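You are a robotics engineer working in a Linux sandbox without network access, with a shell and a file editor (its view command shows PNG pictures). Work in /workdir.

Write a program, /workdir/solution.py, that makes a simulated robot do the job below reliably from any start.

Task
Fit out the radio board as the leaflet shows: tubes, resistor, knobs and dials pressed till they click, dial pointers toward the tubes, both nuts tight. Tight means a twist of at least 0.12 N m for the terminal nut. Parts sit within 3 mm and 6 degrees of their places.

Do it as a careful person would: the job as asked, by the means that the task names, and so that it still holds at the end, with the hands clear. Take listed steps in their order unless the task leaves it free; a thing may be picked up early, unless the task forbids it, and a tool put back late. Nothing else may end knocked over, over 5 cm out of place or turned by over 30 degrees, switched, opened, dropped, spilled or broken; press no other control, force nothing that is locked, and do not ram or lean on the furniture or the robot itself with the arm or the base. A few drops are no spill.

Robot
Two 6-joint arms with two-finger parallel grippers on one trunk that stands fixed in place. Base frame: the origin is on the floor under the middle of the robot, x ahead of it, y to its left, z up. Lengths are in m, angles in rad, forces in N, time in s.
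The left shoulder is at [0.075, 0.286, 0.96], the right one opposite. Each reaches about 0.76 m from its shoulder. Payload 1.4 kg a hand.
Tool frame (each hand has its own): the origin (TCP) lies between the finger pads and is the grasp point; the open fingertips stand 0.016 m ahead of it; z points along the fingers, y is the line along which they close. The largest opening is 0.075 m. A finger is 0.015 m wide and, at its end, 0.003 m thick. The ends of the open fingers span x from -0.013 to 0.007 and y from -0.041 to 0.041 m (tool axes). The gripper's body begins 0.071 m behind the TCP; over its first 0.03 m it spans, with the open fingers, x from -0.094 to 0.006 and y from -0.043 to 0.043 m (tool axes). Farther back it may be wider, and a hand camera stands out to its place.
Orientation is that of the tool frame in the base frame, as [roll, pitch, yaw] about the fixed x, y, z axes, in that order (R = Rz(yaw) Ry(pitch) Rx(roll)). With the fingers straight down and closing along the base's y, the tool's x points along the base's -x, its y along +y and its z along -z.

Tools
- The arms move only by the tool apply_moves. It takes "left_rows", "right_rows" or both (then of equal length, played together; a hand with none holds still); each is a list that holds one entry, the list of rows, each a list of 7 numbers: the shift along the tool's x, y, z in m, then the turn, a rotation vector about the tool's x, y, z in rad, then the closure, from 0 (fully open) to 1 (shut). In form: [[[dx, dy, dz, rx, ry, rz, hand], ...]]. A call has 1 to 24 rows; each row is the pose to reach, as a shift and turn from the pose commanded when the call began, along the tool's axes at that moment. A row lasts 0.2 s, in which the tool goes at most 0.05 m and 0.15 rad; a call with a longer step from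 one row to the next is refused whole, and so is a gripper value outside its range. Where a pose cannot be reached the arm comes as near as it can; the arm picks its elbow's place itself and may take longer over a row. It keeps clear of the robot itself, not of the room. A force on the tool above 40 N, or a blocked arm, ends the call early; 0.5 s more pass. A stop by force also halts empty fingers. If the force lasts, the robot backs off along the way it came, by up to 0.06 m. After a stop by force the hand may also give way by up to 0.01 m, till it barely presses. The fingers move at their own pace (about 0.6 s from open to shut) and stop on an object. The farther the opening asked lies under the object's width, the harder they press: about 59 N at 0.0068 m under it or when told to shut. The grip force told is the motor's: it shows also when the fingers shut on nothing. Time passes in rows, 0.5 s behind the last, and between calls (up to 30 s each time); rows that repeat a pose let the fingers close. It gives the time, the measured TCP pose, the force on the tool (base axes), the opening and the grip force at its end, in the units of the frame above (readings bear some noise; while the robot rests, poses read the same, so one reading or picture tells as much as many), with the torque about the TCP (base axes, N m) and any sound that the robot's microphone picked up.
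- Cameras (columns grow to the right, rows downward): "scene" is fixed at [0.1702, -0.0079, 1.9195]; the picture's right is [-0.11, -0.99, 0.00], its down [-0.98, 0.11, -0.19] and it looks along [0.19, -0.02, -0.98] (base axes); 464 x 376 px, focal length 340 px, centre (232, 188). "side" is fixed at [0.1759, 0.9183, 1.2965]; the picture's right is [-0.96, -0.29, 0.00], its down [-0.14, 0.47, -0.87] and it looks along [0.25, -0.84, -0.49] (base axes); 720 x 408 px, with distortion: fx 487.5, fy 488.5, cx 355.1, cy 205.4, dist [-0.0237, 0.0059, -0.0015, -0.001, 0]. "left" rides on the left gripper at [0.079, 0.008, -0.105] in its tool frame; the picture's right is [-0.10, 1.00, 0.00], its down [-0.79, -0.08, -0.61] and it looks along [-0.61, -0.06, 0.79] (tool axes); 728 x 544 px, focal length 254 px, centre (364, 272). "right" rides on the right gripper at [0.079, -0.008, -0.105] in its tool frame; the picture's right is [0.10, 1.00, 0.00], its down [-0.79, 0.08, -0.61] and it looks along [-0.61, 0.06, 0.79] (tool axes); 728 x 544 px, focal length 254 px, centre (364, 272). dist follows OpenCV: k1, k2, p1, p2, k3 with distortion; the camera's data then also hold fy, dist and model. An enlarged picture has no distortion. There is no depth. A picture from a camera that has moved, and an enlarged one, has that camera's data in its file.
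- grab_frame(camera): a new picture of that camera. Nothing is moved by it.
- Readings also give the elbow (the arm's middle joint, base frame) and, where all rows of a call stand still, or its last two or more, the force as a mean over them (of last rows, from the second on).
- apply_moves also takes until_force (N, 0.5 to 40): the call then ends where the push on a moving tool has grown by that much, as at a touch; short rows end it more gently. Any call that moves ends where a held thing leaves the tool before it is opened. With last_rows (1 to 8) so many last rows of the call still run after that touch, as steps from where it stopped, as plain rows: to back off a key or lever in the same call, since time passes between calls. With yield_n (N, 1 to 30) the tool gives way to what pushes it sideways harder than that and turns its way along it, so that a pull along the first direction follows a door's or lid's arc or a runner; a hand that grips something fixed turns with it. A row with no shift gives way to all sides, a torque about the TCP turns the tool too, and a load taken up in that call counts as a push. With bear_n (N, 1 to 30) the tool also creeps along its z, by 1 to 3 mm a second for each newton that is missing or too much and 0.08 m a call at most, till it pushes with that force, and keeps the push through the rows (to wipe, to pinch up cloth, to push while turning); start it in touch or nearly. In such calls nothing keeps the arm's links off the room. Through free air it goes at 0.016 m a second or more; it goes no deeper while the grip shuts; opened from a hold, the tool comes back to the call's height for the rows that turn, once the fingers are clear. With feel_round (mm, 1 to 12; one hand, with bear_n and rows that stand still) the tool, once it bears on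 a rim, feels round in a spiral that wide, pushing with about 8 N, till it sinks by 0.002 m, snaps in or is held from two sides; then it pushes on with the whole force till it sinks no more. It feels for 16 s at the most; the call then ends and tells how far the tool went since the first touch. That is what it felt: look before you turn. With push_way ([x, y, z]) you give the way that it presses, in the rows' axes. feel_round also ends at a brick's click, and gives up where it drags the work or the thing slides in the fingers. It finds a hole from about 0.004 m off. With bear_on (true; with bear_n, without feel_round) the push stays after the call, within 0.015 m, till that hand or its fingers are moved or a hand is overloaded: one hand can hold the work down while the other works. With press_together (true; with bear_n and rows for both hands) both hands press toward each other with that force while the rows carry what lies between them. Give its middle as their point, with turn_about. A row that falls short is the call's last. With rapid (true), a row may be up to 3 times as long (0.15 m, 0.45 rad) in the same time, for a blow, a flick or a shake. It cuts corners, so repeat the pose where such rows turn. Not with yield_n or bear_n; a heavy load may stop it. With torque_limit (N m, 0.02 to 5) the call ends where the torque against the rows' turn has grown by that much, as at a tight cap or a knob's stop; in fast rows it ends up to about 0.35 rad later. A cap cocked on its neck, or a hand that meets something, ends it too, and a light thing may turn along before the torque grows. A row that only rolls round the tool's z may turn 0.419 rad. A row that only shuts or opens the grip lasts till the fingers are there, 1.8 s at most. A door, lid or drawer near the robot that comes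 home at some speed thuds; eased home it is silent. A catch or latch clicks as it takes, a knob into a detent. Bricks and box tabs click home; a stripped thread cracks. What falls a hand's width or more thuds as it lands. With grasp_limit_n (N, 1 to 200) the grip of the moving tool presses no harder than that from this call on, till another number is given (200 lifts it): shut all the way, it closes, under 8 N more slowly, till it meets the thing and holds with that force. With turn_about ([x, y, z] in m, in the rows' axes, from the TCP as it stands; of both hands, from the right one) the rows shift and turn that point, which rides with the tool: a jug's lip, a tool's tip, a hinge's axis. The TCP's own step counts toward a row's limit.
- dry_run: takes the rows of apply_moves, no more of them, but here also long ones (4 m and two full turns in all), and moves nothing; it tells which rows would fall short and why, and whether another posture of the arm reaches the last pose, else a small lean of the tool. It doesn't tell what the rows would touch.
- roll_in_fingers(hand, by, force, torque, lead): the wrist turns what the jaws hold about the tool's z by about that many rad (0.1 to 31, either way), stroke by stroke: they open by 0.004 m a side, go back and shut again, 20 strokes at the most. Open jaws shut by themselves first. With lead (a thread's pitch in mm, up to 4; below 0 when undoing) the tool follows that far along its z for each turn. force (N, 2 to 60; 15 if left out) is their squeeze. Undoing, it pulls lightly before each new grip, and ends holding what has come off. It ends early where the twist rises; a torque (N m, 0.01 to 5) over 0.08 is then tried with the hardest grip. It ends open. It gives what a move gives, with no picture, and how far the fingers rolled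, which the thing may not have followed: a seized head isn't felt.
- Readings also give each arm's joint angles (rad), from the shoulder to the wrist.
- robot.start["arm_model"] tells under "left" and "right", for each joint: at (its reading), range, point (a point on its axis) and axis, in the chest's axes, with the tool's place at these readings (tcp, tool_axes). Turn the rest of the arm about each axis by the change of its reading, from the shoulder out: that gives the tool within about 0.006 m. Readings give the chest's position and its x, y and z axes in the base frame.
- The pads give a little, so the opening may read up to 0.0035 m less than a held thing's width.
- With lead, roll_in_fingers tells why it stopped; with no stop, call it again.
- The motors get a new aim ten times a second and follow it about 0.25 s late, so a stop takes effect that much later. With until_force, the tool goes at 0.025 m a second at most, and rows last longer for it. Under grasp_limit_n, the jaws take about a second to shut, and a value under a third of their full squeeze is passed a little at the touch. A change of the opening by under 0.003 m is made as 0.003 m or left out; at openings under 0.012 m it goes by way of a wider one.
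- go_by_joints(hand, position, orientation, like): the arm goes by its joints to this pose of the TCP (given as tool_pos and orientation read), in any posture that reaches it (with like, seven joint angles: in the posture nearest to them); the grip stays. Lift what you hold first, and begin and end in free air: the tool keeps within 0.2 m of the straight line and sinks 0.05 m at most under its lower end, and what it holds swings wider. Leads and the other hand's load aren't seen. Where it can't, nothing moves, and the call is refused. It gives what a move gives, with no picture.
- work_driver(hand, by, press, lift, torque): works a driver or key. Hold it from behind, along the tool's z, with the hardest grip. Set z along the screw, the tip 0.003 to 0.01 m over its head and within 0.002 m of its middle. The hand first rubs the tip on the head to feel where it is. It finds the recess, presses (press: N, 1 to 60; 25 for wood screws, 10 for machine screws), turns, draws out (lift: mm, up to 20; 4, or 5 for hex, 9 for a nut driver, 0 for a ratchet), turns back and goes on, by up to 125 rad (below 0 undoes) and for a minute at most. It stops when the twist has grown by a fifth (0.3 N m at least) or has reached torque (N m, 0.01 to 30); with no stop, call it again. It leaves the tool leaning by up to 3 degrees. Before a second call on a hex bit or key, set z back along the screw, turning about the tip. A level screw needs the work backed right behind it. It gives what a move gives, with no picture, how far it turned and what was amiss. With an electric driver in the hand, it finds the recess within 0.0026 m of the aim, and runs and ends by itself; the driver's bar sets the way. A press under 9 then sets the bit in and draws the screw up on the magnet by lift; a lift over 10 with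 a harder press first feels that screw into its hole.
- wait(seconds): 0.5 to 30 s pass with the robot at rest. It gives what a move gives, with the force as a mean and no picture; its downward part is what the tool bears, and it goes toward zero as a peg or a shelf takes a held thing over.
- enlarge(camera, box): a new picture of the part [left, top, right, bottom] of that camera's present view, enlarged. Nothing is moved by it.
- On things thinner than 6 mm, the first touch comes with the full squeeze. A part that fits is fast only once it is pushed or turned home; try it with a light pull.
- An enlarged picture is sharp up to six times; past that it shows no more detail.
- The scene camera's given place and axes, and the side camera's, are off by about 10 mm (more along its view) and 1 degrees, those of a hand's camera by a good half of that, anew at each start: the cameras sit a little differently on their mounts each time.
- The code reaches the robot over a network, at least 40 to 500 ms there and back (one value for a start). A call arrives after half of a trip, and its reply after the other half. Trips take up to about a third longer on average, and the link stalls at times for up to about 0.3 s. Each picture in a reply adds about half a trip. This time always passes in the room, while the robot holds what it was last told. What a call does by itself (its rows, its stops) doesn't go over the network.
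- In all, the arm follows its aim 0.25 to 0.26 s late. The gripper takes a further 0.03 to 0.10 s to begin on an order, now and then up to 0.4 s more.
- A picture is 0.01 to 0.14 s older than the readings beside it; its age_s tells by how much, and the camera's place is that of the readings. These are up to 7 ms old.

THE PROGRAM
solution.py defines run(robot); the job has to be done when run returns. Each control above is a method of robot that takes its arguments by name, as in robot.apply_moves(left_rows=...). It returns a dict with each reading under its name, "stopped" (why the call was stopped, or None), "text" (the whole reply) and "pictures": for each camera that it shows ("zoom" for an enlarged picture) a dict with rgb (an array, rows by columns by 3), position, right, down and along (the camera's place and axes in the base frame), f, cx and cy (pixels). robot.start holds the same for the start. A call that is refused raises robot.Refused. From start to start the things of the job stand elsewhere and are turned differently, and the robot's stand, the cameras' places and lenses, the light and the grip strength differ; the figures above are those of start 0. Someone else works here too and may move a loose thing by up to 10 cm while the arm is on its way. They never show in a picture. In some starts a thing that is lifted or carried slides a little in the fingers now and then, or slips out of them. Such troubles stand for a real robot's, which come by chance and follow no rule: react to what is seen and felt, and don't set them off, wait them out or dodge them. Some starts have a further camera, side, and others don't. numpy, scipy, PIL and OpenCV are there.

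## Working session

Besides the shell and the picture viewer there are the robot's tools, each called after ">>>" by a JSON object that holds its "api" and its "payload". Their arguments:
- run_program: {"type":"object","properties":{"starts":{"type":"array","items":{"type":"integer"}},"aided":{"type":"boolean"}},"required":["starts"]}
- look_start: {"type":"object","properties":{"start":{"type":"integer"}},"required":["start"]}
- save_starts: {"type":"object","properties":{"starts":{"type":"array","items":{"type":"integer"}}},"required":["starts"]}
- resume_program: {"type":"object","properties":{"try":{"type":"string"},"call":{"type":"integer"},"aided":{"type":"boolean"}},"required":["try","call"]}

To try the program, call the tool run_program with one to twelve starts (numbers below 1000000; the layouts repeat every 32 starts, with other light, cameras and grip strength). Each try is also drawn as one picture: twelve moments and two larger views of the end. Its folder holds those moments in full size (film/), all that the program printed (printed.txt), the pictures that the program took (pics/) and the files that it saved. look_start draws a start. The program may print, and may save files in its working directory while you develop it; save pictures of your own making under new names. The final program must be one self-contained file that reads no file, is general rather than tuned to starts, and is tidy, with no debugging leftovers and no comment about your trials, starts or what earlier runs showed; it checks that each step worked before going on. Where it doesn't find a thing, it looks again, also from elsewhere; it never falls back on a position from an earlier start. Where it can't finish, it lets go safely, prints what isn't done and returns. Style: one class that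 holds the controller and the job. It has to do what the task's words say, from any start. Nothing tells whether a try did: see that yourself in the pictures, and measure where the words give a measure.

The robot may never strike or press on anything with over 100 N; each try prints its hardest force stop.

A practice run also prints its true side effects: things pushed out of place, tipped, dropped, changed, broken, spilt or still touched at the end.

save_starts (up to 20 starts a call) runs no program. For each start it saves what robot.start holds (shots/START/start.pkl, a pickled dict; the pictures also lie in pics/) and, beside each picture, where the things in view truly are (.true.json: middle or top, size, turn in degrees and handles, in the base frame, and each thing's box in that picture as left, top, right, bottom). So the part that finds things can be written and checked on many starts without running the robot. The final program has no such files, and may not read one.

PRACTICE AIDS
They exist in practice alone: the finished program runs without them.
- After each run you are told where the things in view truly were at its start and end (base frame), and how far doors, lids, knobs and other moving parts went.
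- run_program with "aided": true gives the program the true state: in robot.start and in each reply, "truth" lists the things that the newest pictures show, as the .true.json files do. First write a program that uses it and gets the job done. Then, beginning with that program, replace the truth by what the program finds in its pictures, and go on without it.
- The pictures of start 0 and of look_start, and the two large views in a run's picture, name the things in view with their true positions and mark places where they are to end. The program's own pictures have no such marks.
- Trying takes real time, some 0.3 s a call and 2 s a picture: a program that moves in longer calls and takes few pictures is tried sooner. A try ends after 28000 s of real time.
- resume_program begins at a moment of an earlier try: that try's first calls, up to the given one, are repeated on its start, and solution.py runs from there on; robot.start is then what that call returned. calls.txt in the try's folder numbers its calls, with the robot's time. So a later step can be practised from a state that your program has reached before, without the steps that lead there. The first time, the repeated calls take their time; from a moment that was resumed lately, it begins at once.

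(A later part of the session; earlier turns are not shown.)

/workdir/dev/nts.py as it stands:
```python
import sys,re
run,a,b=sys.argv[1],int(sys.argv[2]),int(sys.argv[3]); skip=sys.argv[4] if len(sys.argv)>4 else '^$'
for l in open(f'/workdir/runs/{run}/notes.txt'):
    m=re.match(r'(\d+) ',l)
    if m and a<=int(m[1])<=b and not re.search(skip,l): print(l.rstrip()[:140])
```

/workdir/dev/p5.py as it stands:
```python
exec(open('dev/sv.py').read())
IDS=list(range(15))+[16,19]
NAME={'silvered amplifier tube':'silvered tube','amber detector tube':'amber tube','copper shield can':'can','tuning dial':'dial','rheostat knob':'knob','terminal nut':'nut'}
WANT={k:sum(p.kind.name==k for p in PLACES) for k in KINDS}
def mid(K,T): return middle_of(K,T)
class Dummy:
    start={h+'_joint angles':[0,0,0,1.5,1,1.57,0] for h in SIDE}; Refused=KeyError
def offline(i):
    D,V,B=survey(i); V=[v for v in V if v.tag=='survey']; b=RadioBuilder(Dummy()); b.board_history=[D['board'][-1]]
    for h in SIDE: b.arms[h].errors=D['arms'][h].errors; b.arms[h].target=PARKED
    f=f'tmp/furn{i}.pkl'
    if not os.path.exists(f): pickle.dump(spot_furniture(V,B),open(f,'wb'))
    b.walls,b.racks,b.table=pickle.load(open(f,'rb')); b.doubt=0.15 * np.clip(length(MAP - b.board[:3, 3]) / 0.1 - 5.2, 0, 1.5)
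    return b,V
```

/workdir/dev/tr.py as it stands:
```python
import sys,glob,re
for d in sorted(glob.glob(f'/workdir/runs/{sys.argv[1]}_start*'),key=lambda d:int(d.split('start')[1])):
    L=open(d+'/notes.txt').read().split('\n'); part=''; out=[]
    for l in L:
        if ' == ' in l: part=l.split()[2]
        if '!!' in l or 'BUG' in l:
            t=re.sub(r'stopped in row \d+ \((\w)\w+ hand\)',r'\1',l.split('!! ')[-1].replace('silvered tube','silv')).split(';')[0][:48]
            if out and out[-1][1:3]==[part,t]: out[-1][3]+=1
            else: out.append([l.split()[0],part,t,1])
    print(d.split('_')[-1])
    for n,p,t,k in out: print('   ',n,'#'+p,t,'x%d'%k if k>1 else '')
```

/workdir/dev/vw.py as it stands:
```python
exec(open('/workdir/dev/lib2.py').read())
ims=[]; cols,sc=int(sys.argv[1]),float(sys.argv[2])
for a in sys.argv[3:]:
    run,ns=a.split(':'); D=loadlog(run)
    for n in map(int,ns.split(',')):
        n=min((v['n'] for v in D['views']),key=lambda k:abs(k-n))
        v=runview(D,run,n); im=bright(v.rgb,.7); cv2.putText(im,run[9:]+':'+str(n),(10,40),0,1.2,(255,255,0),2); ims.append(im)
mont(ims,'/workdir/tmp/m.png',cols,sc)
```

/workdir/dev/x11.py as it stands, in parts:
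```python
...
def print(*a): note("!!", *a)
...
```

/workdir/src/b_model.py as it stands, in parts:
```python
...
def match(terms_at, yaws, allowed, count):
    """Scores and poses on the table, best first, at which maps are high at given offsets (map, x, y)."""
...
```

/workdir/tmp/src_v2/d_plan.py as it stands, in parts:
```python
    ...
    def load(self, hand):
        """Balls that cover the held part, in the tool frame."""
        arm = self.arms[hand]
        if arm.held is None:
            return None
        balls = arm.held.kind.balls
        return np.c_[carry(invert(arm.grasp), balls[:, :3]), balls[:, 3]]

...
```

View /workdir/tmp/m.png

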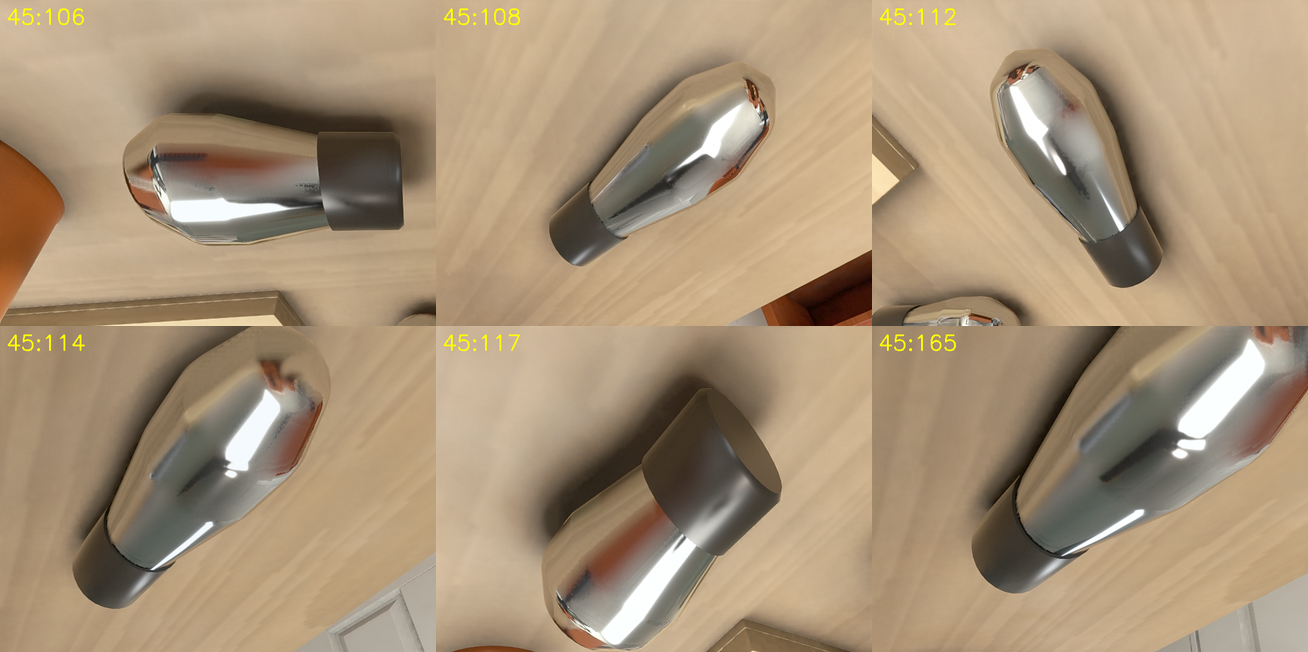

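```bash
cd /workdir && cat dev/p8.py | head -60; cat > dev/f1.py <<'E'
import glob,json,re,sys,numpy as np
NAME={'green coil':'green','red coil':'red c','blue coil':'blue','amber tube':'amber','can':'can','dial':'dial','silvered tube':'silvered','knob':'knob','nut':'nut','resistor':'resistor'}
for d in sorted(sum((glob.glob(f'/workdir/runs/{r}_start*') for r in sys.argv[1:]),[])):
    s=int(d.split('start')[-1]); 
    try: t=json.load(open(f'/workdir/shots/{s%32}/pics/000_scene.true.json'))
    except Exception: continue
    th=t['things'] if isinstance(t,dict) else t
    L=[l for l in open(d+'/notes.txt') if re.match(r'\d+ found',l)][:10]; out=[]
    for l in L:
        k=re.match(r'\d+ found (.*?) \(',l)[1]; P=[np.array(m.split(),float) for m in re.findall(r'\[(.*?)\]',l)]
        for x in th:
            if NAME[k] in x['name']:
                c=np.array(x['centre'])*1e3; e=min([np.linalg.norm(p-c) for p in P],default=999)
                if e>16: out.append(f"{k} {c.astype(int)} off {e:.0f}")
    print(d[-11:],len(L),out)
E
python dev/f1.py 026 027 028
```

```text
exec(open('dev/p5.py').read())
for i in map(int,sys.argv[1:]):
    t0=time.time(); b,V=offline(i); b.search(V,b.parts,.4); R=[p.pose for p in b.parts]; pickle.dump(R,open(f'tmp/res{i}.pkl','wb'))
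    TT=[(NAME.get(t['name'],t['name']),np.array(t['centre'])) for t in things(i)][1:]
    pairs=[(n,c,min((mid(p.kind,p.pose) for p in b.parts if p.kind.name==n and p.pose is not None),key=lambda m:length(m-c),default=c+1)) for n,c in TT]
    P=np.array([p[1] for p in pairs]); Q=np.array([p[2] for p in pairs])
    f=lambda x:(carry(shift(x[0],x[1])@turn(Z,x[2]),P)-Q)
    e=f(least_squares(lambda x:f(x)[:,:2].ravel(),[0,0,0],loss='cauchy',f_scale=.003).x)*1e3
    print(i,round(time.time()-t0),'med',np.median(length(e)).round(1),[(p[0],p[1].round(2).tolist(),d.round().tolist()) for p,d in zip(pairs,e) if length(d)>8],[p.kind.name for p in b.parts if p.pose is None],[mid(p.kind,p.pose)[:2] for p in b.parts[10:13] if p.pose is not None],flush=True)
/026_start4 10 []
/026_start9 10 []
/027_start1 10 []
027_start10 10 []
027_start11 10 ['green coil [ 437 -522  768] off 18', 'blue coil [ 607 -490  768] off 18', 'knob [ 385 -422  750] off 18', 'nut [ 428 -370  746] off 16']
027_start12 10 []
027_start13 10 []
027_start14 10 []
027_start16 10 []
027_start19 10 ['green coil [ 634 -170  768] off 17', 'blue coil [634   4 768] off 17', 'amber tube [690 313 758] off 19', 'silvered tube [446 493 758] off 20', 'silvered tube [558 482 758] off 20', 'nut [ 775 -376  746] off 20']
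/027_start2 10 []
/027_start3 10 ['silvered tube [463 328 790] off 152', 'silvered tube [202 306 757] off 31']
/027_start5 10 []
/027_start8 10 ['green coil [ 702 -218  768] off 17', 'blue coil [ 711 -301  768] off 17', 'silvered tube [731 421 758] off 17']
028_start32 10 []
028_start33 10 []
028_start34 10 []
028_start35 10 ['silvered tube [463 328 790] off 23', 'silvered tube [202 306 757] off 35']
028_start36 10 ['knob [678 -68 750] off 24']
028_start37 10 []
028_start40 10 ['green coil [ 702 -218  768] off 17', 'blue coil [ 711 -301  768] off 17', 'silvered tube [656 227 758] off 29']
028_start42 10 []
028_start43 10 ['green coil [ 437 -522  768] off 20', 'red coil [ 525 -256  755] off 17', 'blue coil [ 607 -490  768] off 22', 'dial [ 548 -162  752] off 17', 'dial [ 706 -365  752] off 22', 'knob [ 385 -422  750] off 19', 'nut [ 428 -370  746] off 18']
028_start45 10 ['dial [ 391 -353  752] off 364', 'silvered tube [477 518 758] off 40', 'knob [ 527 -289  750] off 607', 'knob [ 476 -399  750] off 726']
028_start46 10 []
028_start48 10 []
```

```bash
cd /workdir && cat dev/p5.py | head -50; python dev/nts.py 028_start45 0 66 'found'; python dev/vw.py 4 0.45 028_start45:42,44,46,48,50,52,54,56,58,60,62,64,66
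```

```text
exec(open('dev/sv.py').read())
IDS=list(range(15))+[16,19]
NAME={'silvered amplifier tube':'silvered tube','amber detector tube':'amber tube','copper shield can':'can','tuning dial':'dial','rheostat knob':'knob','terminal nut':'nut'}
WANT={k:sum(p.kind.name==k for p in PLACES) for k in KINDS}
def mid(K,T): return middle_of(K,T)
class Dummy:
    start={h+'_joint angles':[0,0,0,1.5,1,1.57,0] for h in SIDE}; Refused=KeyError
def offline(i):
    D,V,B=survey(i); V=[v for v in V if v.tag=='survey']; b=RadioBuilder(Dummy()); b.board_history=[D['board'][-1]]
    for h in SIDE: b.arms[h].errors=D['arms'][h].errors; b.arms[h].target=PARKED
    f=f'tmp/furn{i}.pkl'
    if not os.path.exists(f): pickle.dump(spot_furniture(V,B),open(f,'wb'))
    b.walls,b.racks,b.table=pickle.load(open(f,'rb')); b.doubt=0.15 * np.clip(length(MAP - b.board[:3, 3]) / 0.1 - 5.2, 0, 1.5)
    return b,V
6 sight left (0.69 522.91)
8 sight left (0.72 692.19)
11 sight left (0.79 688.94)
14 sight left (0.71 689.43)
16 sight left (0.72 758.80)
18 sight left (0.70 728.95)
20 sight left (0.71 693.08)
23 sight right (0.39 324.63)
25 sight right (0.49 425.89)
27 sight right None
29 sight right (0.49 493.49)
31 sight right (0.50 512.68)
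33 sight right (0.46 429.25)
35 sight right (0.41 358.12)
37 scene (0.75 [15.5 -7.7 -5.9 -0.8 -0.1 -1.0])
```

View /workdir/tmp/m.png

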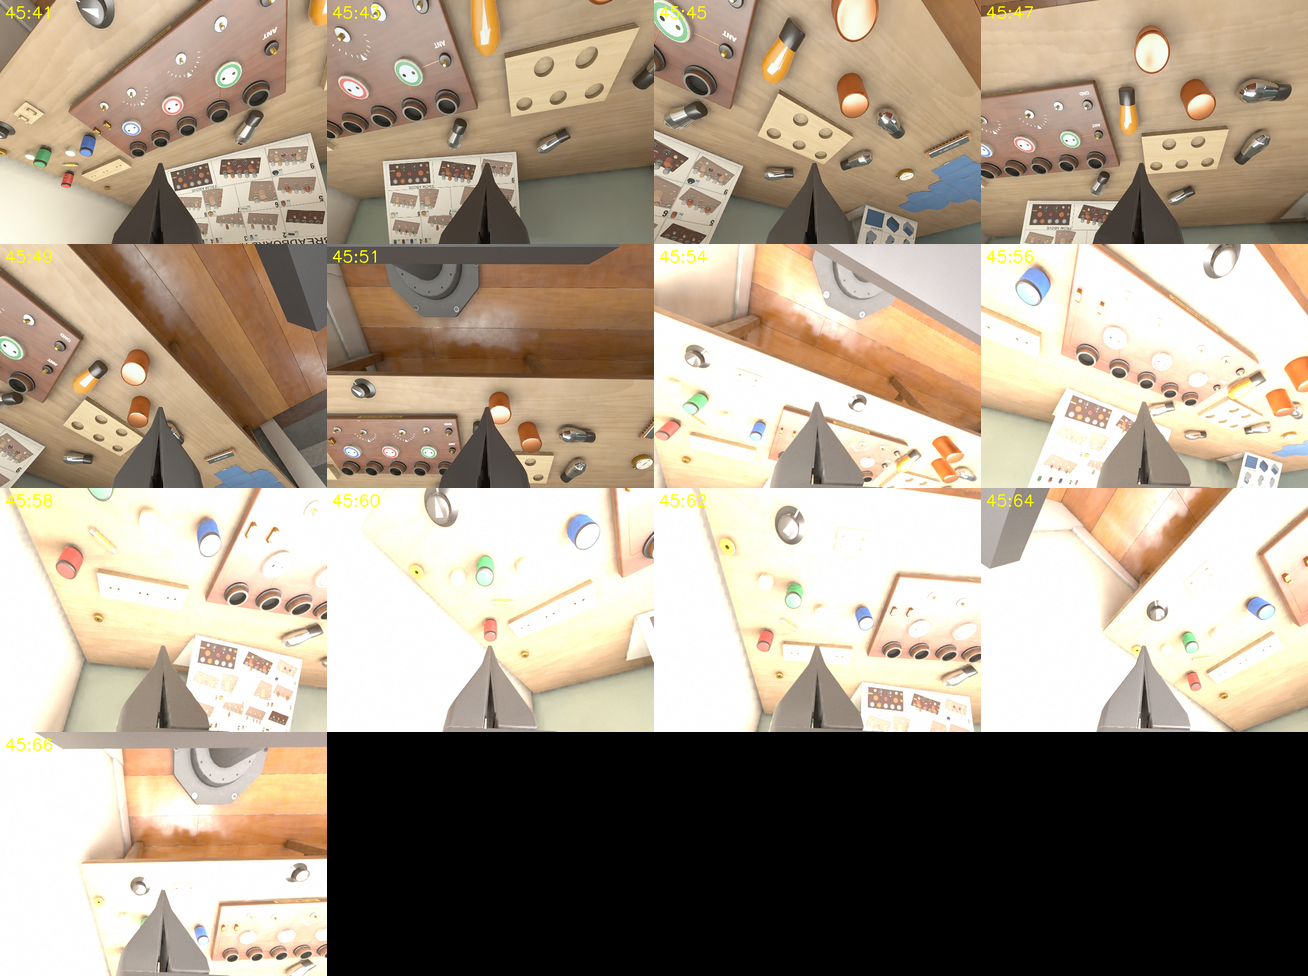

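>>> {"api": "save_starts", "payload": {"starts": [64,65,66,67,68,69,70,71,72,73,74,75,76,77,78,79,80,81,82,83]}}

```text
shots/64: start.pkl, pics/000_scene.true.json, pics/000_right.true.json, pics/000_left.true.json, pics/000_side.true.json
shots/65: start.pkl, pics/000_scene.true.json, pics/000_right.true.json, pics/000_left.true.json, pics/000_side.true.json
shots/66: start.pkl, pics/000_scene.true.json, pics/000_right.true.json, pics/000_left.true.json, pics/000_side.true.json
shots/67: start.pkl, pics/000_scene.true.json, pics/000_right.true.json, pics/000_left.true.json, pics/000_side.true.json
shots/68: start.pkl, pics/000_scene.true.json, pics/000_right.true.json, pics/000_left.true.json, pics/000_side.true.json
shots/69: start.pkl, pics/000_scene.true.json, pics/000_right.true.json, pics/000_left.true.json, pics/000_side.true.json
shots/70: start.pkl, pics/000_scene.true.json, pics/000_right.true.json, pics/000_left.true.json, pics/000_side.true.json
shots/71: start.pkl, pics/000_scene.true.json, pics/000_right.true.json, pics/000_left.true.json, pics/000_side.true.json
shots/72: start.pkl, pics/000_scene.true.json, pics/000_right.true.json, pics/000_left.true.json, pics/000_side.true.json
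shots/73: start.pkl, pics/000_scene.true.json, pics/000_right.true.json, pics/000_left.true.json, pics/000_side.true.json
shots/74: start.pkl, pics/000_scene.true.json, pics/000_right.true.json, pics/000_left.true.json, pics/000_side.true.json
shots/75: start.pkl, pics/000_scene.true.json, pics/000_right.true.json, pics/000_left.true.json, pics/000_side.true.json
shots/76: start.pkl, pics/000_scene.true.json, pics/000_right.true.json, pics/000_left.true.json, pics/000_side.true.json
shots/77: start.pkl, pics/000_scene.true.json, pics/000_right.true.json, pics/000_left.true.json, pics/000_side.true.json
shots/78: start.pkl, pics/000_scene.true.json, pics/000_right.true.json, pics/000_left.true.json, pics/000_side.true.json
shots/79: start.pkl, pics/000_scene.true.json, pics/000_right.true.json, pics/000_left.true.json, pics/000_side.true.json
shots/80: start.pkl, pics/000_scene.true.json, pics/000_right.true.json, pics/000_left.true.json, pics/000_side.true.json
shots/81: start.pkl, pics/000_scene.true.json, pics/000_right.true.json, pics/000_left.true.json, pics/000_side.true.json
shots/82: start.pkl, pics/000_scene.true.json, pics/000_right.true.json, pics/000_left.true.json, pics/000_side.true.json
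shots/83: start.pkl, pics/000_scene.true.json, pics/000_right.true.json, pics/000_left.true.json, pics/000_side.true.json
```

>>> {"api": "save_starts", "payload": {"starts": [96,97,98,99,100,101,102,103,104,105,106,107,108,109,110,111,112,113,114,115]}}

```text
shots/96: start.pkl, pics/000_scene.true.json, pics/000_right.true.json, pics/000_left.true.json, pics/000_side.true.json
shots/97: start.pkl, pics/000_scene.true.json, pics/000_right.true.json, pics/000_left.true.json, pics/000_side.true.json
shots/98: start.pkl, pics/000_scene.true.json, pics/000_right.true.json, pics/000_left.true.json, pics/000_side.true.json
shots/99: start.pkl, pics/000_scene.true.json, pics/000_right.true.json, pics/000_left.true.json, pics/000_side.true.json
shots/100: start.pkl, pics/000_scene.true.json, pics/000_right.true.json, pics/000_left.true.json, pics/000_side.true.json
shots/101: start.pkl, pics/000_scene.true.json, pics/000_right.true.json, pics/000_left.true.json, pics/000_side.true.json
shots/102: start.pkl, pics/000_scene.true.json, pics/000_right.true.json, pics/000_left.true.json, pics/000_side.true.json
shots/103: start.pkl, pics/000_scene.true.json, pics/000_right.true.json, pics/000_left.true.json, pics/000_side.true.json
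shots/104: start.pkl, pics/000_scene.true.json, pics/000_right.true.json, pics/000_left.true.json, pics/000_side.true.json
shots/105: start.pkl, pics/000_scene.true.json, pics/000_right.true.json, pics/000_left.true.json, pics/000_side.true.json
shots/106: start.pkl, pics/000_scene.true.json, pics/000_right.true.json, pics/000_left.true.json, pics/000_side.true.json
shots/107: start.pkl, pics/000_scene.true.json, pics/000_right.true.json, pics/000_left.true.json, pics/000_side.true.json
shots/108: start.pkl, pics/000_scene.true.json, pics/000_right.true.json, pics/000_left.true.json, pics/000_side.true.json
shots/109: start.pkl, pics/000_scene.true.json, pics/000_right.true.json, pics/000_left.true.json, pics/000_side.true.json
shots/110: start.pkl, pics/000_scene.true.json, pics/000_right.true.json, pics/000_left.true.json, pics/000_side.true.json
shots/111: start.pkl, pics/000_scene.true.json, pics/000_right.true.json, pics/000_left.true.json, pics/000_side.true.json
shots/112: start.pkl, pics/000_scene.true.json, pics/000_right.true.json, pics/000_left.true.json, pics/000_side.true.json
shots/113: start.pkl, pics/000_scene.true.json, pics/000_right.true.json, pics/000_left.true.json, pics/000_side.true.json
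shots/114: start.pkl, pics/000_scene.true.json, pics/000_right.true.json, pics/000_left.true.json, pics/000_side.true.json
shots/115: start.pkl, pics/000_scene.true.json, pics/000_right.true.json, pics/000_left.true.json, pics/000_side.true.json
```

```bash
cd /workdir && cat > tmp/t7.py <<'E'
import glob,numpy as np,os
from PIL import Image
R={}
for d in glob.glob('shots/*'): R[int(d.split('/')[-1])]=d+'/pics/'
for d in glob.glob('runs/028_start*'): R[int(d.split('start')[-1])]=d+'/pics/'
rows=[]
for s in sorted(R):
    o=[]
    for c in ('scene','left','right'):
        f=R[s]+f'000_{c}.png'
        if not os.path.exists(f): o.append(None); continue
        im=np.array(Image.open(f).convert('RGB')); o.append((int(np.median(im.mean(-1))),round(float((im.min(-1)>250).mean()),2),round(float((im.max(-1)>253).mean()),2)))
    rows.append((s,o))
for s,o in rows:
    if any(x and (x[2]>.1 or x[0]<50) for x in o): print(s,o)
print(len(rows)); 
for k in range(3): print(np.percentile([o[k][0] for s,o in rows if o[k]],[0,5,25,50,75,95,100]))
E
python tmp/t7.py; cat runs/028_start45/pics/000_right.json | head -c 900
```

```text
0 [(79, 0.04, 0.08), (86, 0.0, 0.01), (135, 0.02, 0.21)]
5 [(105, 0.0, 0.0), (115, 0.0, 0.04), (126, 0.01, 0.21)]
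8 [(79, 0.04, 0.08), (76, 0.0, 0.02), (102, 0.01, 0.14)]
9 [(115, 0.05, 0.08), (117, 0.0, 0.06), (130, 0.0, 0.15)]
10 [(82, 0.0, 0.0), (106, 0.0, 0.01), (124, 0.01, 0.15)]
16 [(107, 0.01, 0.03), (156, 0.01, 0.09), (163, 0.01, 0.14)]
32 [(101, 0.12, 0.14), (101, 0.01, 0.02), (97, 0.0, 0.0)]
35 [(108, 0.0, 0.02), (135, 0.0, 0.13), (132, 0.0, 0.0)]
37 [(105, 0.03, 0.04), (98, 0.0, 0.0), (153, 0.01, 0.11)]
45 [(111, 0.04, 0.08), (99, 0.0, 0.0), (227, 0.36, 0.53)]
75 [(92, 0.0, 0.05), (90, 0.0, 0.01), (153, 0.01, 0.15)]
96 [(118, 0.04, 0.12), (122, 0.0, 0.12), (168, 0.02, 0.26)]
103 [(101, 0.06, 0.08), (105, 0.02, 0.14), (108, 0.0, 0.01)]
106 [(130, 0.05, 0.1), (115, 0.0, 0.03), (134, 0.0, 0.11)]
111 [(97, 0.01, 0.01), (100, 0.01, 0.07), (119, 0.01, 0.14)]
72
[ 61.    66.1   79.75  94.5  105.   115.   130.  ]
[ 60.    67.55  85.    95.   102.25 119.25 156.  ]
[ 64.    73.55  89.75 104.5  124.   153.   227.  ]
{"position": [0.2271, -0.1428, 1.0687], "right": [-0.0981, 0.9952, 0.0072], "down": [0.7871, 0.0731, 0.6125], "along": [0.609, 0.0658, -0.7904], "f": 254.0, "cx": 364.0, "cy": 272.0, "age_s": 0.03}
```

```bash
cd /workdir && python dev/nts.py 028_start35 40 72 'zzz'; python dev/vw.py 4 0.45 028_start35:47,49,51,53,55,57,389,391,401,403,405,449
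```

```text
42 scene (0.70 [13.9 -0.7 -21.0 -0.6 -0.6 0.0])
71 found green coil ([284.4 -439.4 768.2])
71 found red coil ([501.2 -463.8 768.1])
71 found blue coil ([346.1 -459.1 768.2])
71 found amber tube ([563.7 167.5 758.1])
71 found can ([304.4 326.0 772.6] [233.3 183.0 772.6])
71 found dial ([398.8 -316.6 751.9] [625.0 -284.2 752.0])
71 found silvered tube ([476.4 346.7 790.0] [584.5 411.5 758.1] [302.0 469.9 758.1] [213.5 311.2 790.0])
71 found knob ([433.1 -439.5 749.7] [637.2 -394.5 749.8])
71 found nut ([588.4 -201.3 746.5] [318.6 -291.8 746.5])
71 found resistor ([570.9 -396.5 745.0])
```

View /workdir/tmp/m.png

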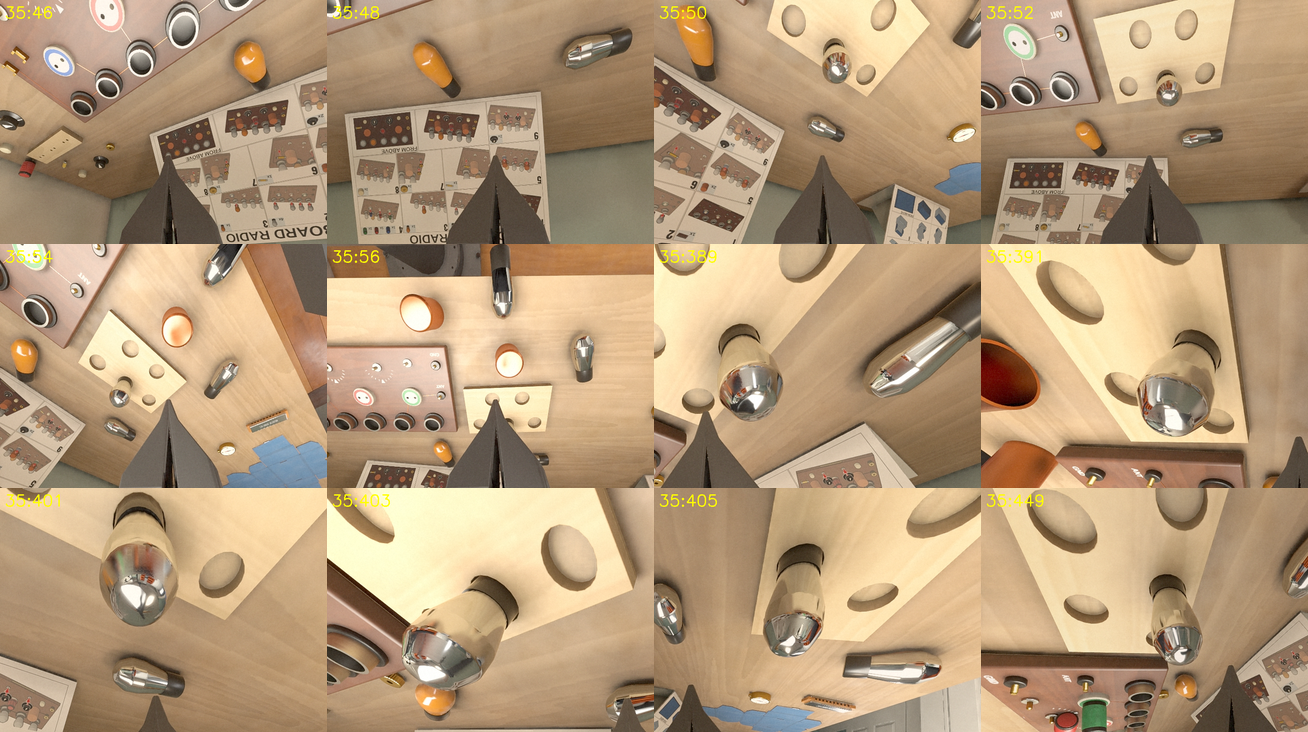

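```bash
cd /workdir && cat dev/d1.py; cat dev/d2.py; python - <<'E'
import json
for s in range(20):
    t=json.load(open(f'/workdir/shots/{s}/pics/000_scene.true.json'))
    th=t['things'] if isinstance(t,dict) else t
    print(s,[(x['name'][:6],x['centre'][2],x.get('tilt')) for x in th if ('tube' in x['name'] and x.get('tilt')!=86) or ('tube' not in x['name'] and x.get('tilt')) or ('coil' in x['name'] and x['centre'][2]!=.768)], len(th))
E
```

```text
exec(open('/workdir/dev/lib2.py').read())
for d in sorted(glob.glob(f'runs/{sys.argv[1]}_start*')):
    L=open(d+'/notes.txt').read().split('\n'); print(d[-7:],[l.split('] ')[-1] for l in L if ' pins ' in l], 'probes',sum(' probe' in l for l in L[:[k for k,l in enumerate(L) if ' == ' in l][1]]), [l[:52] for l in L if ' scene ' in l])
    for r in pickle.load(open(d+'/drops.pkl','rb')):
        if r['what']=='identify' and '-v' in sys.argv:
            K=KINDS[r['kind']]; sh=[l for l in L if l.startswith(f"{r['views'][-1]} identify")][0].split('] ')[1].split()[0] if r['views'] else '-'
            t=min(r['truth'],key=lambda t:length((np.array(t[0])-r['point'])[:2]),default=None); near=t and length((np.array(t[0])-r['point'])[:2])<.06
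            s='   %s %s share %s'%(r['views'][-1:],r['kind'],sh)
            if r['pose'] is not None: s+=' tilt %.0f z %.0f'%(np.arccos(r['pose'][2,2].clip(-1,1))/DEG,middle_of(K,r['pose'])[2]*1e3)
            if near: s+=' | true tilt %s z %.0f seed off %.0f'%(t[1],t[0][2]*1e3,length((np.array(t[0])-r['point'])[:2])*1e3)+(' err %.0f'%(length(np.array(t[0])-middle_of(K,r['pose']))*1e3) if r['pose'] is not None else '')
            ok=near and r['pose'] is not None and abs(np.arccos(r['pose'][2,2].clip(-1,1))/DEG-t[1])<10 and length(np.array(t[0])-middle_of(K,r['pose']))<.006
            if not ok and (near or r['pose'] is not None): print(s)
            else: print('ok' if ok else '-',r['kind'][:3],sh,end='; ')
    print()
exec(open('/workdir/dev/lib2.py').read())
NM={'silvered tube':'silvered','amber tube':'amber'}
def scene_cases(run='028'):
    for d in sorted(glob.glob(f'/workdir/runs/{run}_start*')):
        name=d.split('/')[-1]; D=loadlog(name); R=[r for r in pickle.load(open(d+'/drops.pkl','rb')) if r['what']=='scene']
        table=pickle.loads(open(sorted(glob.glob(d+'/ck_*'))[0],'rb').read())['table']
        def view(r):
            e=D['by'][r['n']]; p=dict(e['pics']['scene'],rgb=np.array(Image.open(e['file']).convert('RGB'))); v=to_view(p); v.told=v.pose; v.pose=r['pose']; v.rgb=p['rgb']
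            v.clear=np.unpackbits(r['clear'])[:v.clear.size].reshape(v.clear.shape)*np.uint8(255); v.n=r['n']; return v
        for l in D['notes']:
            if ' DROP ' in l:
                n=int(l.split()[0]); kind=l.split('DROP ')[1].split(' [')[0]; a=[r for r in R if r['n']<n][-1]; b=[r for r in R if r['n']>n][:1]
                if not b: continue
                T=lambda r:[np.array(t['centre']) for t in (r['truth']['things'] if isinstance(r['truth'],dict) else r['truth']) if NM.get(kind,kind) in t['name']]
                new=[c for c in T(b[0]) if all(length(c-o)>.002 for o in T(a))]; old=[c for c in T(a) if all(length(c-o)>.002 for o in T(b[0]))]
                yield SimpleNamespace(run=name,n=n,kind=kind,before=view(a),after=view(b[0]),table=table,new=new[0] if new else None,old=old[0] if old else None,drop=np.array(l.split('[')[1].split(']')[0].split(),float)*1e-3,D=D)
if __name__=='__main__':
    ims=[]
    for c in scene_cases():
        P=spot_changes(c.before,c.after,c.table)
        e=[int(length((p-c.new)[:2])*1e3) for p in P] if c.new is not None else None
        if e is not None and (not e or min(e[:3])>20) and len(ims)<24:
            u=project(c.after,c.new).round().astype(int); pair=[]
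            for v in (c.before,c.after):
                im=bright(v.rgb,.7); im[v.clear==0]=im[v.clear==0]//2+np.uint8([0,0,100]); im=cv2.resize(im,None,fx=2,fy=2,interpolation=cv2.INTER_CUBIC)
                for p in P: cv2.drawMarker(im,tuple((project(v,p)*2).round().astype(int).tolist()),(0,255,0),cv2.MARKER_CROSS,8)
                im=np.pad(im,((200,200),(200,200),(0,0)))[200+2*u[1]-70:200+2*u[1]+70,200+2*u[0]-80:200+2*u[0]+80].copy(); pair.append(im)
            im=np.hstack(pair); cv2.putText(im,f'{c.run[-2:]}:{c.n} {c.kind[:4]} {e}',(2,12),0,.42,(255,255,0),1); ims.append(im)
    mont(ims,'tmp/m.png',4,1.0)
0 [] 16
1 [] 16
2 [] 16
3 [('silver', 0.79, 0), ('silver', 0.757, 80)] 16
4 [('red co', 0.755, 90), ('silver', 0.757, 87)] 16
5 [] 16
6 [] 16
7 [] 16
8 [] 16
9 [] 16
10 [] 16
11 [('red co', 0.755, 90)] 16
12 [] 16
13 [] 16
14 [] 16
15 [] 16
16 [] 16
17 [] 16
18 [] 16
19 [('silver', 0.757, 87)] 16
```

```bash
cd /workdir && grep -n "== fit\|LOCATED" runs/028_start48/notes.txt | cut -c1-150; n=$(grep "== fit knob" runs/028_start48/notes.txt | cut -d' ' -f1); python dev/nts.py 028_start48 $n 999 'board|held' | head -48; echo; grep -n "== fit\|LOCATED" runs/028_start42/notes.txt | cut -c1-150;  n=$(grep "== fit" runs/028_start42/notes.txt | head -1| cut -d' ' -f1); python dev/nts.py 028_start42 $n 999 'board|held|align|probe' | head -70
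```

```text
84:144 LOCATED [275.6 -205.1 752.6] 0.25 truth (([276.0 -207.0 752.0] 0) ([417.0 -329.0 752.0] 0))
110:193 LOCATED [340.1 -253.4 753.5] 90.00 truth (([392.0 -286.0 753.0] 90) ([454.0 -150.0 750.0] 0))
126:222 LOCATED [342.3 250.4 762.3] 90.11 truth (([584.0 454.0 773.0] 0) ([342.0 248.0 764.0] 90))
142:251 LOCATED [478.1 -320.3 764.0] 1.68 truth (([274.0 -433.0 746.0] 0))
160:287 LOCATED [608.9 -77.3 754.1] 89.91 truth (([610.0 -81.0 755.0] 90))
176:323 LOCATED [549.6 24.6 755.7] 86.36 truth (([550.0 24.0 757.0] 87))
193:356 LOCATED [310.7 -219.5 744.8] 90.07 truth ()
212:402 LOCATED [586.0 133.8 756.4] 86.03 truth (([587.0 130.0 758.0] 87) ([505.0 123.0 757.0] 87) ([329.0 500.0 758.0] 86) ([242.0 286.0 758.0] 86))
213:403 == fit knob t 862.10
257:477 == fit can t 979.00
403 == fit knob t 862.10
406 examine right (0.52 0.47) inf [3.9 -0.9 0.0]
408 examine right (0.50 0.50) inf [-1.3 5.1 -0.0]
408 plan l:(0 99.00) r:(1453 0.64) direct (inf left)
408 detour (14.84 right) 1.17
408 grasp right lean 15 to 69 cam -15 tilt 2
411   see 0.50 45.00 [-3.5 1.2 -1.1] [0.0 0.0 0.0]
413   see 0.49 15.00 [-3.9 -2.4 -0.4] [0.0 -0.1 0.0]
415   see 0.45 0.00 [-4.2 -4.6 5.3] [0.0 -1.7 0.0]
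417   see 0.47 0.00 [-3.1 -9.2 0.5] [-4.0 -5.3 2.6]
419   see 0.35 0.00 [-0.8 4.2 -5.3] [-5.5 -6.4 3.3]
421   see 0.39 0.00 [-0.3 0.4 -1.6] [-4.6 -1.9 0.6]
422 gripped 28.60
426 examine right (0.56 0.62) inf [-0.4 -13.0 0.0]
426 plan l:(0 99.00) r:(1525 0.28) direct (inf left)
426 detour (5.75 right) 1.15
426 grasp right lean 32 to 88 cam -31 tilt -7
429   see 0.64 45.00 [-5.0 -2.3 -1.3] [0.0 0.0 0.0]
431   see 0.70 15.00 [-2.7 1.6 -1.2] [0.0 -0.1 0.0]
433   see 0.70 0.00 [-3.2 0.2 -0.3] [0.0 0.6 0.0]
435   see 0.68 0.00 [-2.0 1.8 -2.1] [-1.7 0.7 0.1]
437   see 0.72 0.00 [0.1 -0.3 -0.0] [-2.3 1.7 -0.6]
438 gripped 28.60
442 examine right (0.68 0.70) inf [-1.8 6.7 -0.1]
442 plan l:(0 99.00) r:(1625 0.30) direct (inf left)
442 detour (14.56 right) 1.19
442 grasp right lean 21 to 95 cam -20 tilt -7
445   see 0.63 45.00 [-1.9 0.1 -1.2] [0.0 0.0 0.0]
447   see 0.62 15.00 [-0.6 2.7 -1.0] [0.0 -0.1 0.0]
449   see 0.59 0.00 [-2.1 -0.7 -1.0] [0.0 1.7 0.0]
451   see 0.57 0.00 [0.4 -3.1 1.0] [-0.2 1.4 -0.3]
453   see 0.59 0.00 [-0.3 0.5 -1.9] [-0.4 -0.8 0.3]
455   see 0.57 0.00 [-0.6 -1.5 -0.5] [0.0 0.1 -0.7]
456 gripped 28.60
460 examine right (0.61 0.62) inf [-2.4 0.3 -0.0]
460 plan l:(0 99.00) r:(1761 0.31) direct (3.56 right)
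460 grasp right lean 33 to 83 cam -32 tilt -8
463   see 0.61 45.00 [-2.7 8.5 -1.8] [0.0 0.0 0.0]
465   see 0.60 45.00 [-1.6 -0.3 -0.6] [0.0 1.1 0.0]
467   see 0.69 15.00 [-1.6 2.0 -1.9] [0.0 0.4 0.0]
469   see 0.72 0.00 [-1.6 -1.9 -0.7] [0.0 1.7 0.0]
471   see 0.71 0.00 [-1.7 0.7 -1.4] [-1.1 0.7 -0.4]
473   see 0.71 0.00 [0.3 -2.0 0.9] [-1.4 1.1 -0.7]
474 gripped 28.60
477 == fit can t 979.00
480 examine left (0.89 0.63) inf [-0.3 -3.7 0.0]
480 plan l:(2327 0.05) r:(0 99.00) direct (0.85 left)
480 grasp left lean 26 to -105 cam -25 tilt 6

63:126 LOCATED [411.2 360.0 765.5] 90.02 truth (([674.0 19.0 773.0] 0) ([413.0 355.0 764.0] 90))
79:155 LOCATED [515.6 -348.1 752.9] 0.31 truth (([362.0 -429.0 752.0] 0) ([512.0 -351.0 752.0] 0))
95:186 LOCATED [592.7 -48.2 751.3] 53.24 truth (([591.0 -54.0 750.0] 48))
110:214 LOCATED [537.8 -47.4 788.3] 114.90 truth (([546.0 -50.0 782.0] 90) ([323.0 -86.0 750.0] 0))
125:241 LOCATED [478.3 -285.1 744.9] 90.00 truth ()
154:301 LOCATED [564.3 431.9 759.3] 86.58 truth (([568.0 424.0 757.0] 87))
171:332 LOCATED [556.1 -356.5 757.3] 90.30 truth (([554.0 -360.0 755.0] 90))
189:366 LOCATED [628.9 170.7 760.4] 87.46 truth (([493.0 471.0 758.0] 86) ([409.0 220.0 758.0] 86) ([340.0 220.0 758.0] 86) ([633.0 162.0 758.0] 86))
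190:367 == fit can t 710.20
223:405 == fit nut t 771.90
257:461 == fit knob t 876.60
367 == fit can t 710.20
370 examine left (0.92 0.84) inf [-0.6 4.5 -0.6]
370 plan l:(606 0.03) r:(0 99.00) direct (4.12 left)
370 grasp left lean 42 to -28 cam 42 tilt 4
373   see 0.88 45.00 [-5.8 -1.5 3.7] [0.0 0.0 0.0]
375   see 0.84 15.00 [0.6 -1.2 -0.5] [0.0 0.7 0.0]
377   see 0.91 0.00 [-0.2 -0.4 -0.2] [0.0 -0.3 0.0]
378 gripped 47.60
380 destination 2.19
380 insert lean 48 to 12 cam -48 tilt 0
400 seated [0.8 0.0 -3.5 -0.2 0.9 0.0] 0.96
404 seated [1.2 -0.9 -1.7 0.0 0.5 -0.0] 0.90
405 == fit nut t 771.90
408 examine right (0.63 0.43) inf [-1.7 1.1 0.0]
408 plan l:(0 99.00) r:(0 99.00) direct (inf left)
408 detour (inf left) 0.85
408 drag 19.22 right lean 33 to 64 cam -0 tilt 33 [1.8 -25.3 0.0]
411   see 0.53 45.00 [-2.1 1.7 2.0] [0.0 0.0 0.0]
413 examine right (0.65 0.45) inf [-1.4 1.0 0.0]
413 plan l:(0 99.00) r:(811 2.59) direct (4.91 right)
413 grasp right lean 32 to 54 cam 15 tilt 28
416   see 0.46 45.00 [1.7 2.3 0.7] [0.0 0.0 0.0]
418   see 0.37 15.00 [1.2 -1.4 1.9] [0.0 1.2 0.0]
423 examine right (0.56 0.42) inf [-9.1 -1.6 -0.0]
426 examine left (0.52 0.38) inf [10.0 -0.3 0.0]
426 plan l:(0 99.00) r:(1156 2.31) direct (inf left)
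426 detour (8.97 right) 0.82
426 grasp right lean 28 to 38 cam 20 tilt 19
432 examine right (0.60 0.40) inf [-1.9 -0.2 -0.0]
432 plan l:(0 99.00) r:(0 99.00) direct (inf left)
432 detour (inf left) 0.87
432 drag 8.97 right lean 37 to 63 cam -0 tilt 37 [3.2 -55.1 0.0]
435   see 0.44 45.00 [0.9 2.6 -0.8] [0.0 0.0 0.0]
437   see 0.57 15.00 [-0.5 1.2 0.7] [0.0 1.9 0.0]
439   see 0.47 0.00 [0.5 -0.9 0.9] [0.0 1.5 0.0]
445 examine right (0.41 0.52) inf [1.5 -6.6 -0.0]
447 examine right (0.52 0.54) inf [-2.9 3.8 -0.0]
447 plan l:(0 99.00) r:(878 1.32) direct (inf left)
447 detour (14.96 right) 0.86
447 grasp right lean 30 to -17 cam 29 tilt -8
450   see 0.51 45.00 [3.0 -1.6 -0.6] [0.0 0.0 0.0]
455 examine right (0.50 0.58) inf [0.2 -2.0 -0.0]
457 examine right (0.63 0.52) inf [2.4 -1.6 -0.0]
457 plan l:(0 99.00) r:(0 99.00) direct (inf left)
457 detour (inf left) 0.90
457 drag 5.90 right lean 39 to 57 cam 39 tilt -0 [-3.4 -95.2 0.0]
461 == fit knob t 876.60
464 examine right (0.72 0.59) inf [6.2 1.7 -0.1]
464 plan l:(0 99.00) r:(647 2.36) direct (inf left)
464 detour (16.40 right) 1.10
464 grasp right lean 21 to 36 cam 18 tilt 10
467   see 0.60 45.00 [2.7 2.7 -2.2] [0.0 0.0 0.0]
469   see 0.56 15.00 [2.2 0.6 0.8] [0.0 0.5 0.0]
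471   see 0.53 0.00 [-0.3 -0.1 -0.8] [0.0 -0.7 0.0]
472 gripped 0.00
476 examine right (0.77 0.65) inf [2.1 2.9 -0.0]
476 plan l:(233 2.80) r:(408 2.87) direct (inf left)
476 detour (17.67 right) 1.14
476 grasp right lean 24 to -14 cam 23 tilt -5
479   see 0.62 45.00 [-2.3 1.6 -0.9] [0.0 0.0 0.0]
481   see 0.58 15.00 [-0.5 -2.7 -0.2] [0.0 0.6 0.0]
483   see 0.60 0.00 [0.2 1.6 -1.0] [0.0 0.3 0.0]
484 gripped 0.00
488 examine right (0.78 0.64) inf [2.6 -0.2 -0.0]
488 plan l:(0 99.00) r:(0 99.00) direct (inf left)
488 detour (inf left) 1.13
488 drag 7.27 right lean 37 to 78 cam 0 tilt 37 [-13.6 -97.4 0.0]
491   see 0.62 45.00 [0.7 -1.5 0.8] [0.0 0.0 0.0]
493   see 0.65 15.00 [0.1 -0.4 0.9] [0.0 -0.4 0.0]
495   see 0.59 0.00 [-1.4 -1.2 -0.6] [0.0 -0.1 0.0]
```

```bash
cd /workdir && cat > tmp/t8.py <<'E'
import glob,re,collections,numpy as np
S=collections.defaultdict(list); SEE=collections.defaultdict(list); H=collections.defaultdict(list)
for d in sorted(glob.glob('/workdir/runs/02[67]_start*')):
    k=None; first=False
    for l in open(d+'/notes.txt'):
        m=re.match(r'\d+ == \d+ (.*?) t ',l)
        if m: k=m[1]; first=True
        m=re.match(r'\d+ examine \w+ \((.*?)\)',l)
        if m and k and first: S[k].append(max(map(float,m[1].split()))); first=False
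        m=re.match(r'\d+ +see ([\d.]+)',l)
        if m and k: SEE[k].append(float(m[1]))
        m=re.match(r'\d+ +held .*\((.*?)\)',l)
        if m and k: H[k].append(max(map(float,m[1].split())))
for k in S: print(k,len(S[k]),np.sort(S[k])[:8],np.median(S[k]),'see',np.percentile(SEE[k],[0,2,10,50]).round(2),'held',np.percentile(H[k],[0,2,10,50]).round(2))
E
python tmp/t8.py; python dev/tr.py 027 | cut -c1-260
```

```text
start1
    281 #5 green coil: it is no longer where it was 
start2
start3
    169 #2 silv: the fingers did not close on it properly x2
    313 #3 silv: the way leads out of reach 
    574 #8 can: l: the held thing left the tool 
    651 #8 can: it is not to be found x4
start5
    278 #4 amber tube: it does not show in the fingers 
    394 #5 green coil: it does not go into its place 
    395 #5 green coil: there is no room to put it down x4
    395 #5 Drawing back: there is no room to put it down x3
    471 #6 red coil: it does not go into its place 
    472 #6 red coil: there is no room to put it down x4
    472 #6 Drawing back: there is no room to put it down x3
    477 #7 blue coil: it is no longer where it was 
    478 #7 blue coil: there is no room to put it down x4
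    479 #7 Drawing back: there is no room to put it down x3
    627 #11 nut: r: the held thing left the tool 
start8
    78 # red coil: it is no longer where it was 
    140 #1 silv: the way leads out of reach 
    344 #6 red coil: the way leads out of reach x2
    414 #7 blue coil: it is no longer where it was 
    921 #15 dial: the way leads out of reach 
    932 #15 dial: it is no longer where it was x3
start10
    510 #7 blue coil: it does not go into its place 
    511 #7 blue coil: there is no room to put it down x4
    511 #7 Drawing back: there is no room to put it down x3
    594 #10 resistor: it is no longer where it was 
    595 #10 resistor: there is no room to put it down x4
    596 #10 Drawing back: there is no room to put it down x3
    601 #11 nut: it is no longer where it was 
    602 #11 nut: there is no room to put it down x4
    602 #11 Drawing back: there is no room to put it down x3
start11
    165 # resistor: no grasp reaches it x3
    501 #4 amber tube: it does not show in the fingers 
    845 #10 resistor: the way leads out of reach x2
    995 #11 nut: the board does not show where it was x2
    1342 #16 dial: r: the force on the tool passed its limit  x3
    1379 #16 dial: it is no longer where it was 
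    1391 #16 dial: the way leads out of reach 
    1397 #16 dial: it is no longer where it was 
    1405 #16 dial: r: the force on the tool passed its limit  
start12
    221 #1 silv: it has shifted in the fingers 
start13
    266 #3 silv: l: the held thing left the tool 
    610 #9 can: l: the held thing left the tool 
    690 #9 can: it is not to be found x4
    1173 #12 nut: it is out of reach 
start14
    335 #5 green coil: there is no room to put it down x4
    335 #5 Drawing back: there is no room to put it down x3
    461 #8 can: the way leads out of reach x2
    580 #10 resistor: it does not click 
start16
    137 #1 silv: l: the held thing left the tool 
    400 #8 can: it does not sit right 
    496 #11 nut: it is no longer where it was 
    518 #11 nut: there is no free way 
    733 #12 nut: r: the held thing left the tool 
    794 #12 nut: the board does not show where it was 
    1139 #12 nut: it does not get tight x3
    1885 #12 nut: the board does not show where it was 
    1905 #13 knob: the fingers did not close on it properly 
start19
    513 #10 resistor: it does not click Traceback (most recent call last):
  File "/workdir/tmp/t8.py", line 14, in <module>
    for k in S: print(k,len(S[k]),np.sort(S[k])[:8],np.median(S[k]),'see',np.percentile(SEE[k],[0,2,10,50]).round(2),'held',np.percentile(H[k],[0,2,10,50]).round(2))
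                                                                          ~~~~~~~~~~~~~^^^^^^^^^^^^^^^^^^^^
    return _quantile_unchecked(
        a, q, axis, out, overwrite_input, method, keepdims, weights)
    return _ureduce(a,
                    func=_quantile_ureduce_func,
    ...<5 lines>...
                    overwrite_input=overwrite_input,
                    method=method)
    r = func(a, **kwargs)
    result = _quantile(arr,
                       quantiles=q,
    ...<2 lines>...
                       out=out,
                       weights=wgt)
    slices_having_nans = np.isnan(arr[-1, ...])
                                  ~~~^^^^^^^^^
IndexError: index -1 is out of bounds for axis 0 with size 0
```

```bash
cd /workdir && sed -i 's/np.percentile(SEE\[k\],/np.percentile(SEE[k] or [0],/; s/np.percentile(H\[k\],/np.percentile(H[k] or [0],/' tmp/t8.py && grep -m3 " see" runs/027_start2/notes.txt; sed -i "s/+see (\[\\\\d.\]+)/+see ([\\\\d.]+)/" tmp/t8.py; python tmp/t8.py
```

```text
73   see [-0.9 1.4 -1.4 0.6 -0.0 0.0] 0.74
75   see [-1.2 -2.2 0.5 0.5 0.1 -0.0] 0.77
77   see [1.6 0.5 -1.0 -0.0 0.2 0.0] 0.78
silvered tube 56 [0.   0.36 0.45 0.68 0.71 0.72 0.72 0.72] 0.76 see [0. 0. 0. 0.] held [0.62 0.67 0.72 0.8 ]
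amber tube 14 [0.63 0.7  0.78 0.79 0.8  0.81 0.82 0.83] 0.825 see [0. 0. 0. 0.] held [0.32 0.37 0.72 0.82]
green coil 14 [0.56 0.59 0.69 0.71 0.75 0.75 0.81 0.82] 0.815 see [0. 0. 0. 0.] held [0.69 0.75 0.78 0.84]
red coil 14 [0.58 0.6  0.62 0.69 0.83 0.84 0.84 0.87] 0.855 see [0. 0. 0. 0.] held [0.72 0.76 0.78 0.84]
blue coil 14 [0.65 0.65 0.77 0.79 0.85 0.86 0.89 0.9 ] 0.895 see [0. 0. 0. 0.] held [0.71 0.76 0.83 0.87]
can 28 [0.21 0.77 0.78 0.82 0.84 0.85 0.87 0.87] 0.905 see [0. 0. 0. 0.] held [0.72 0.75 0.78 0.84]
resistor 14 [0.74 0.75 0.76 0.8  0.8  0.81 0.81 0.82] 0.815 see [0. 0. 0. 0.] held [0.57 0.6  0.65 0.76]
nut 28 [0.76 0.81 0.81 0.83 0.84 0.85 0.85 0.85] 0.865 see [0. 0. 0. 0.] held [0.59 0.62 0.82 0.88]
knob 28 [0.71 0.73 0.76 0.79 0.81 0.81 0.82 0.84] 0.87 see [0. 0. 0. 0.] held [0.65 0.73 0.78 0.89]
dial 28 [0.07 0.85 0.86 0.87 0.89 0.9  0.9  0.91] 0.92 see [0. 0. 0. 0.] held [0.72 0.77 0.82 0.87]
```

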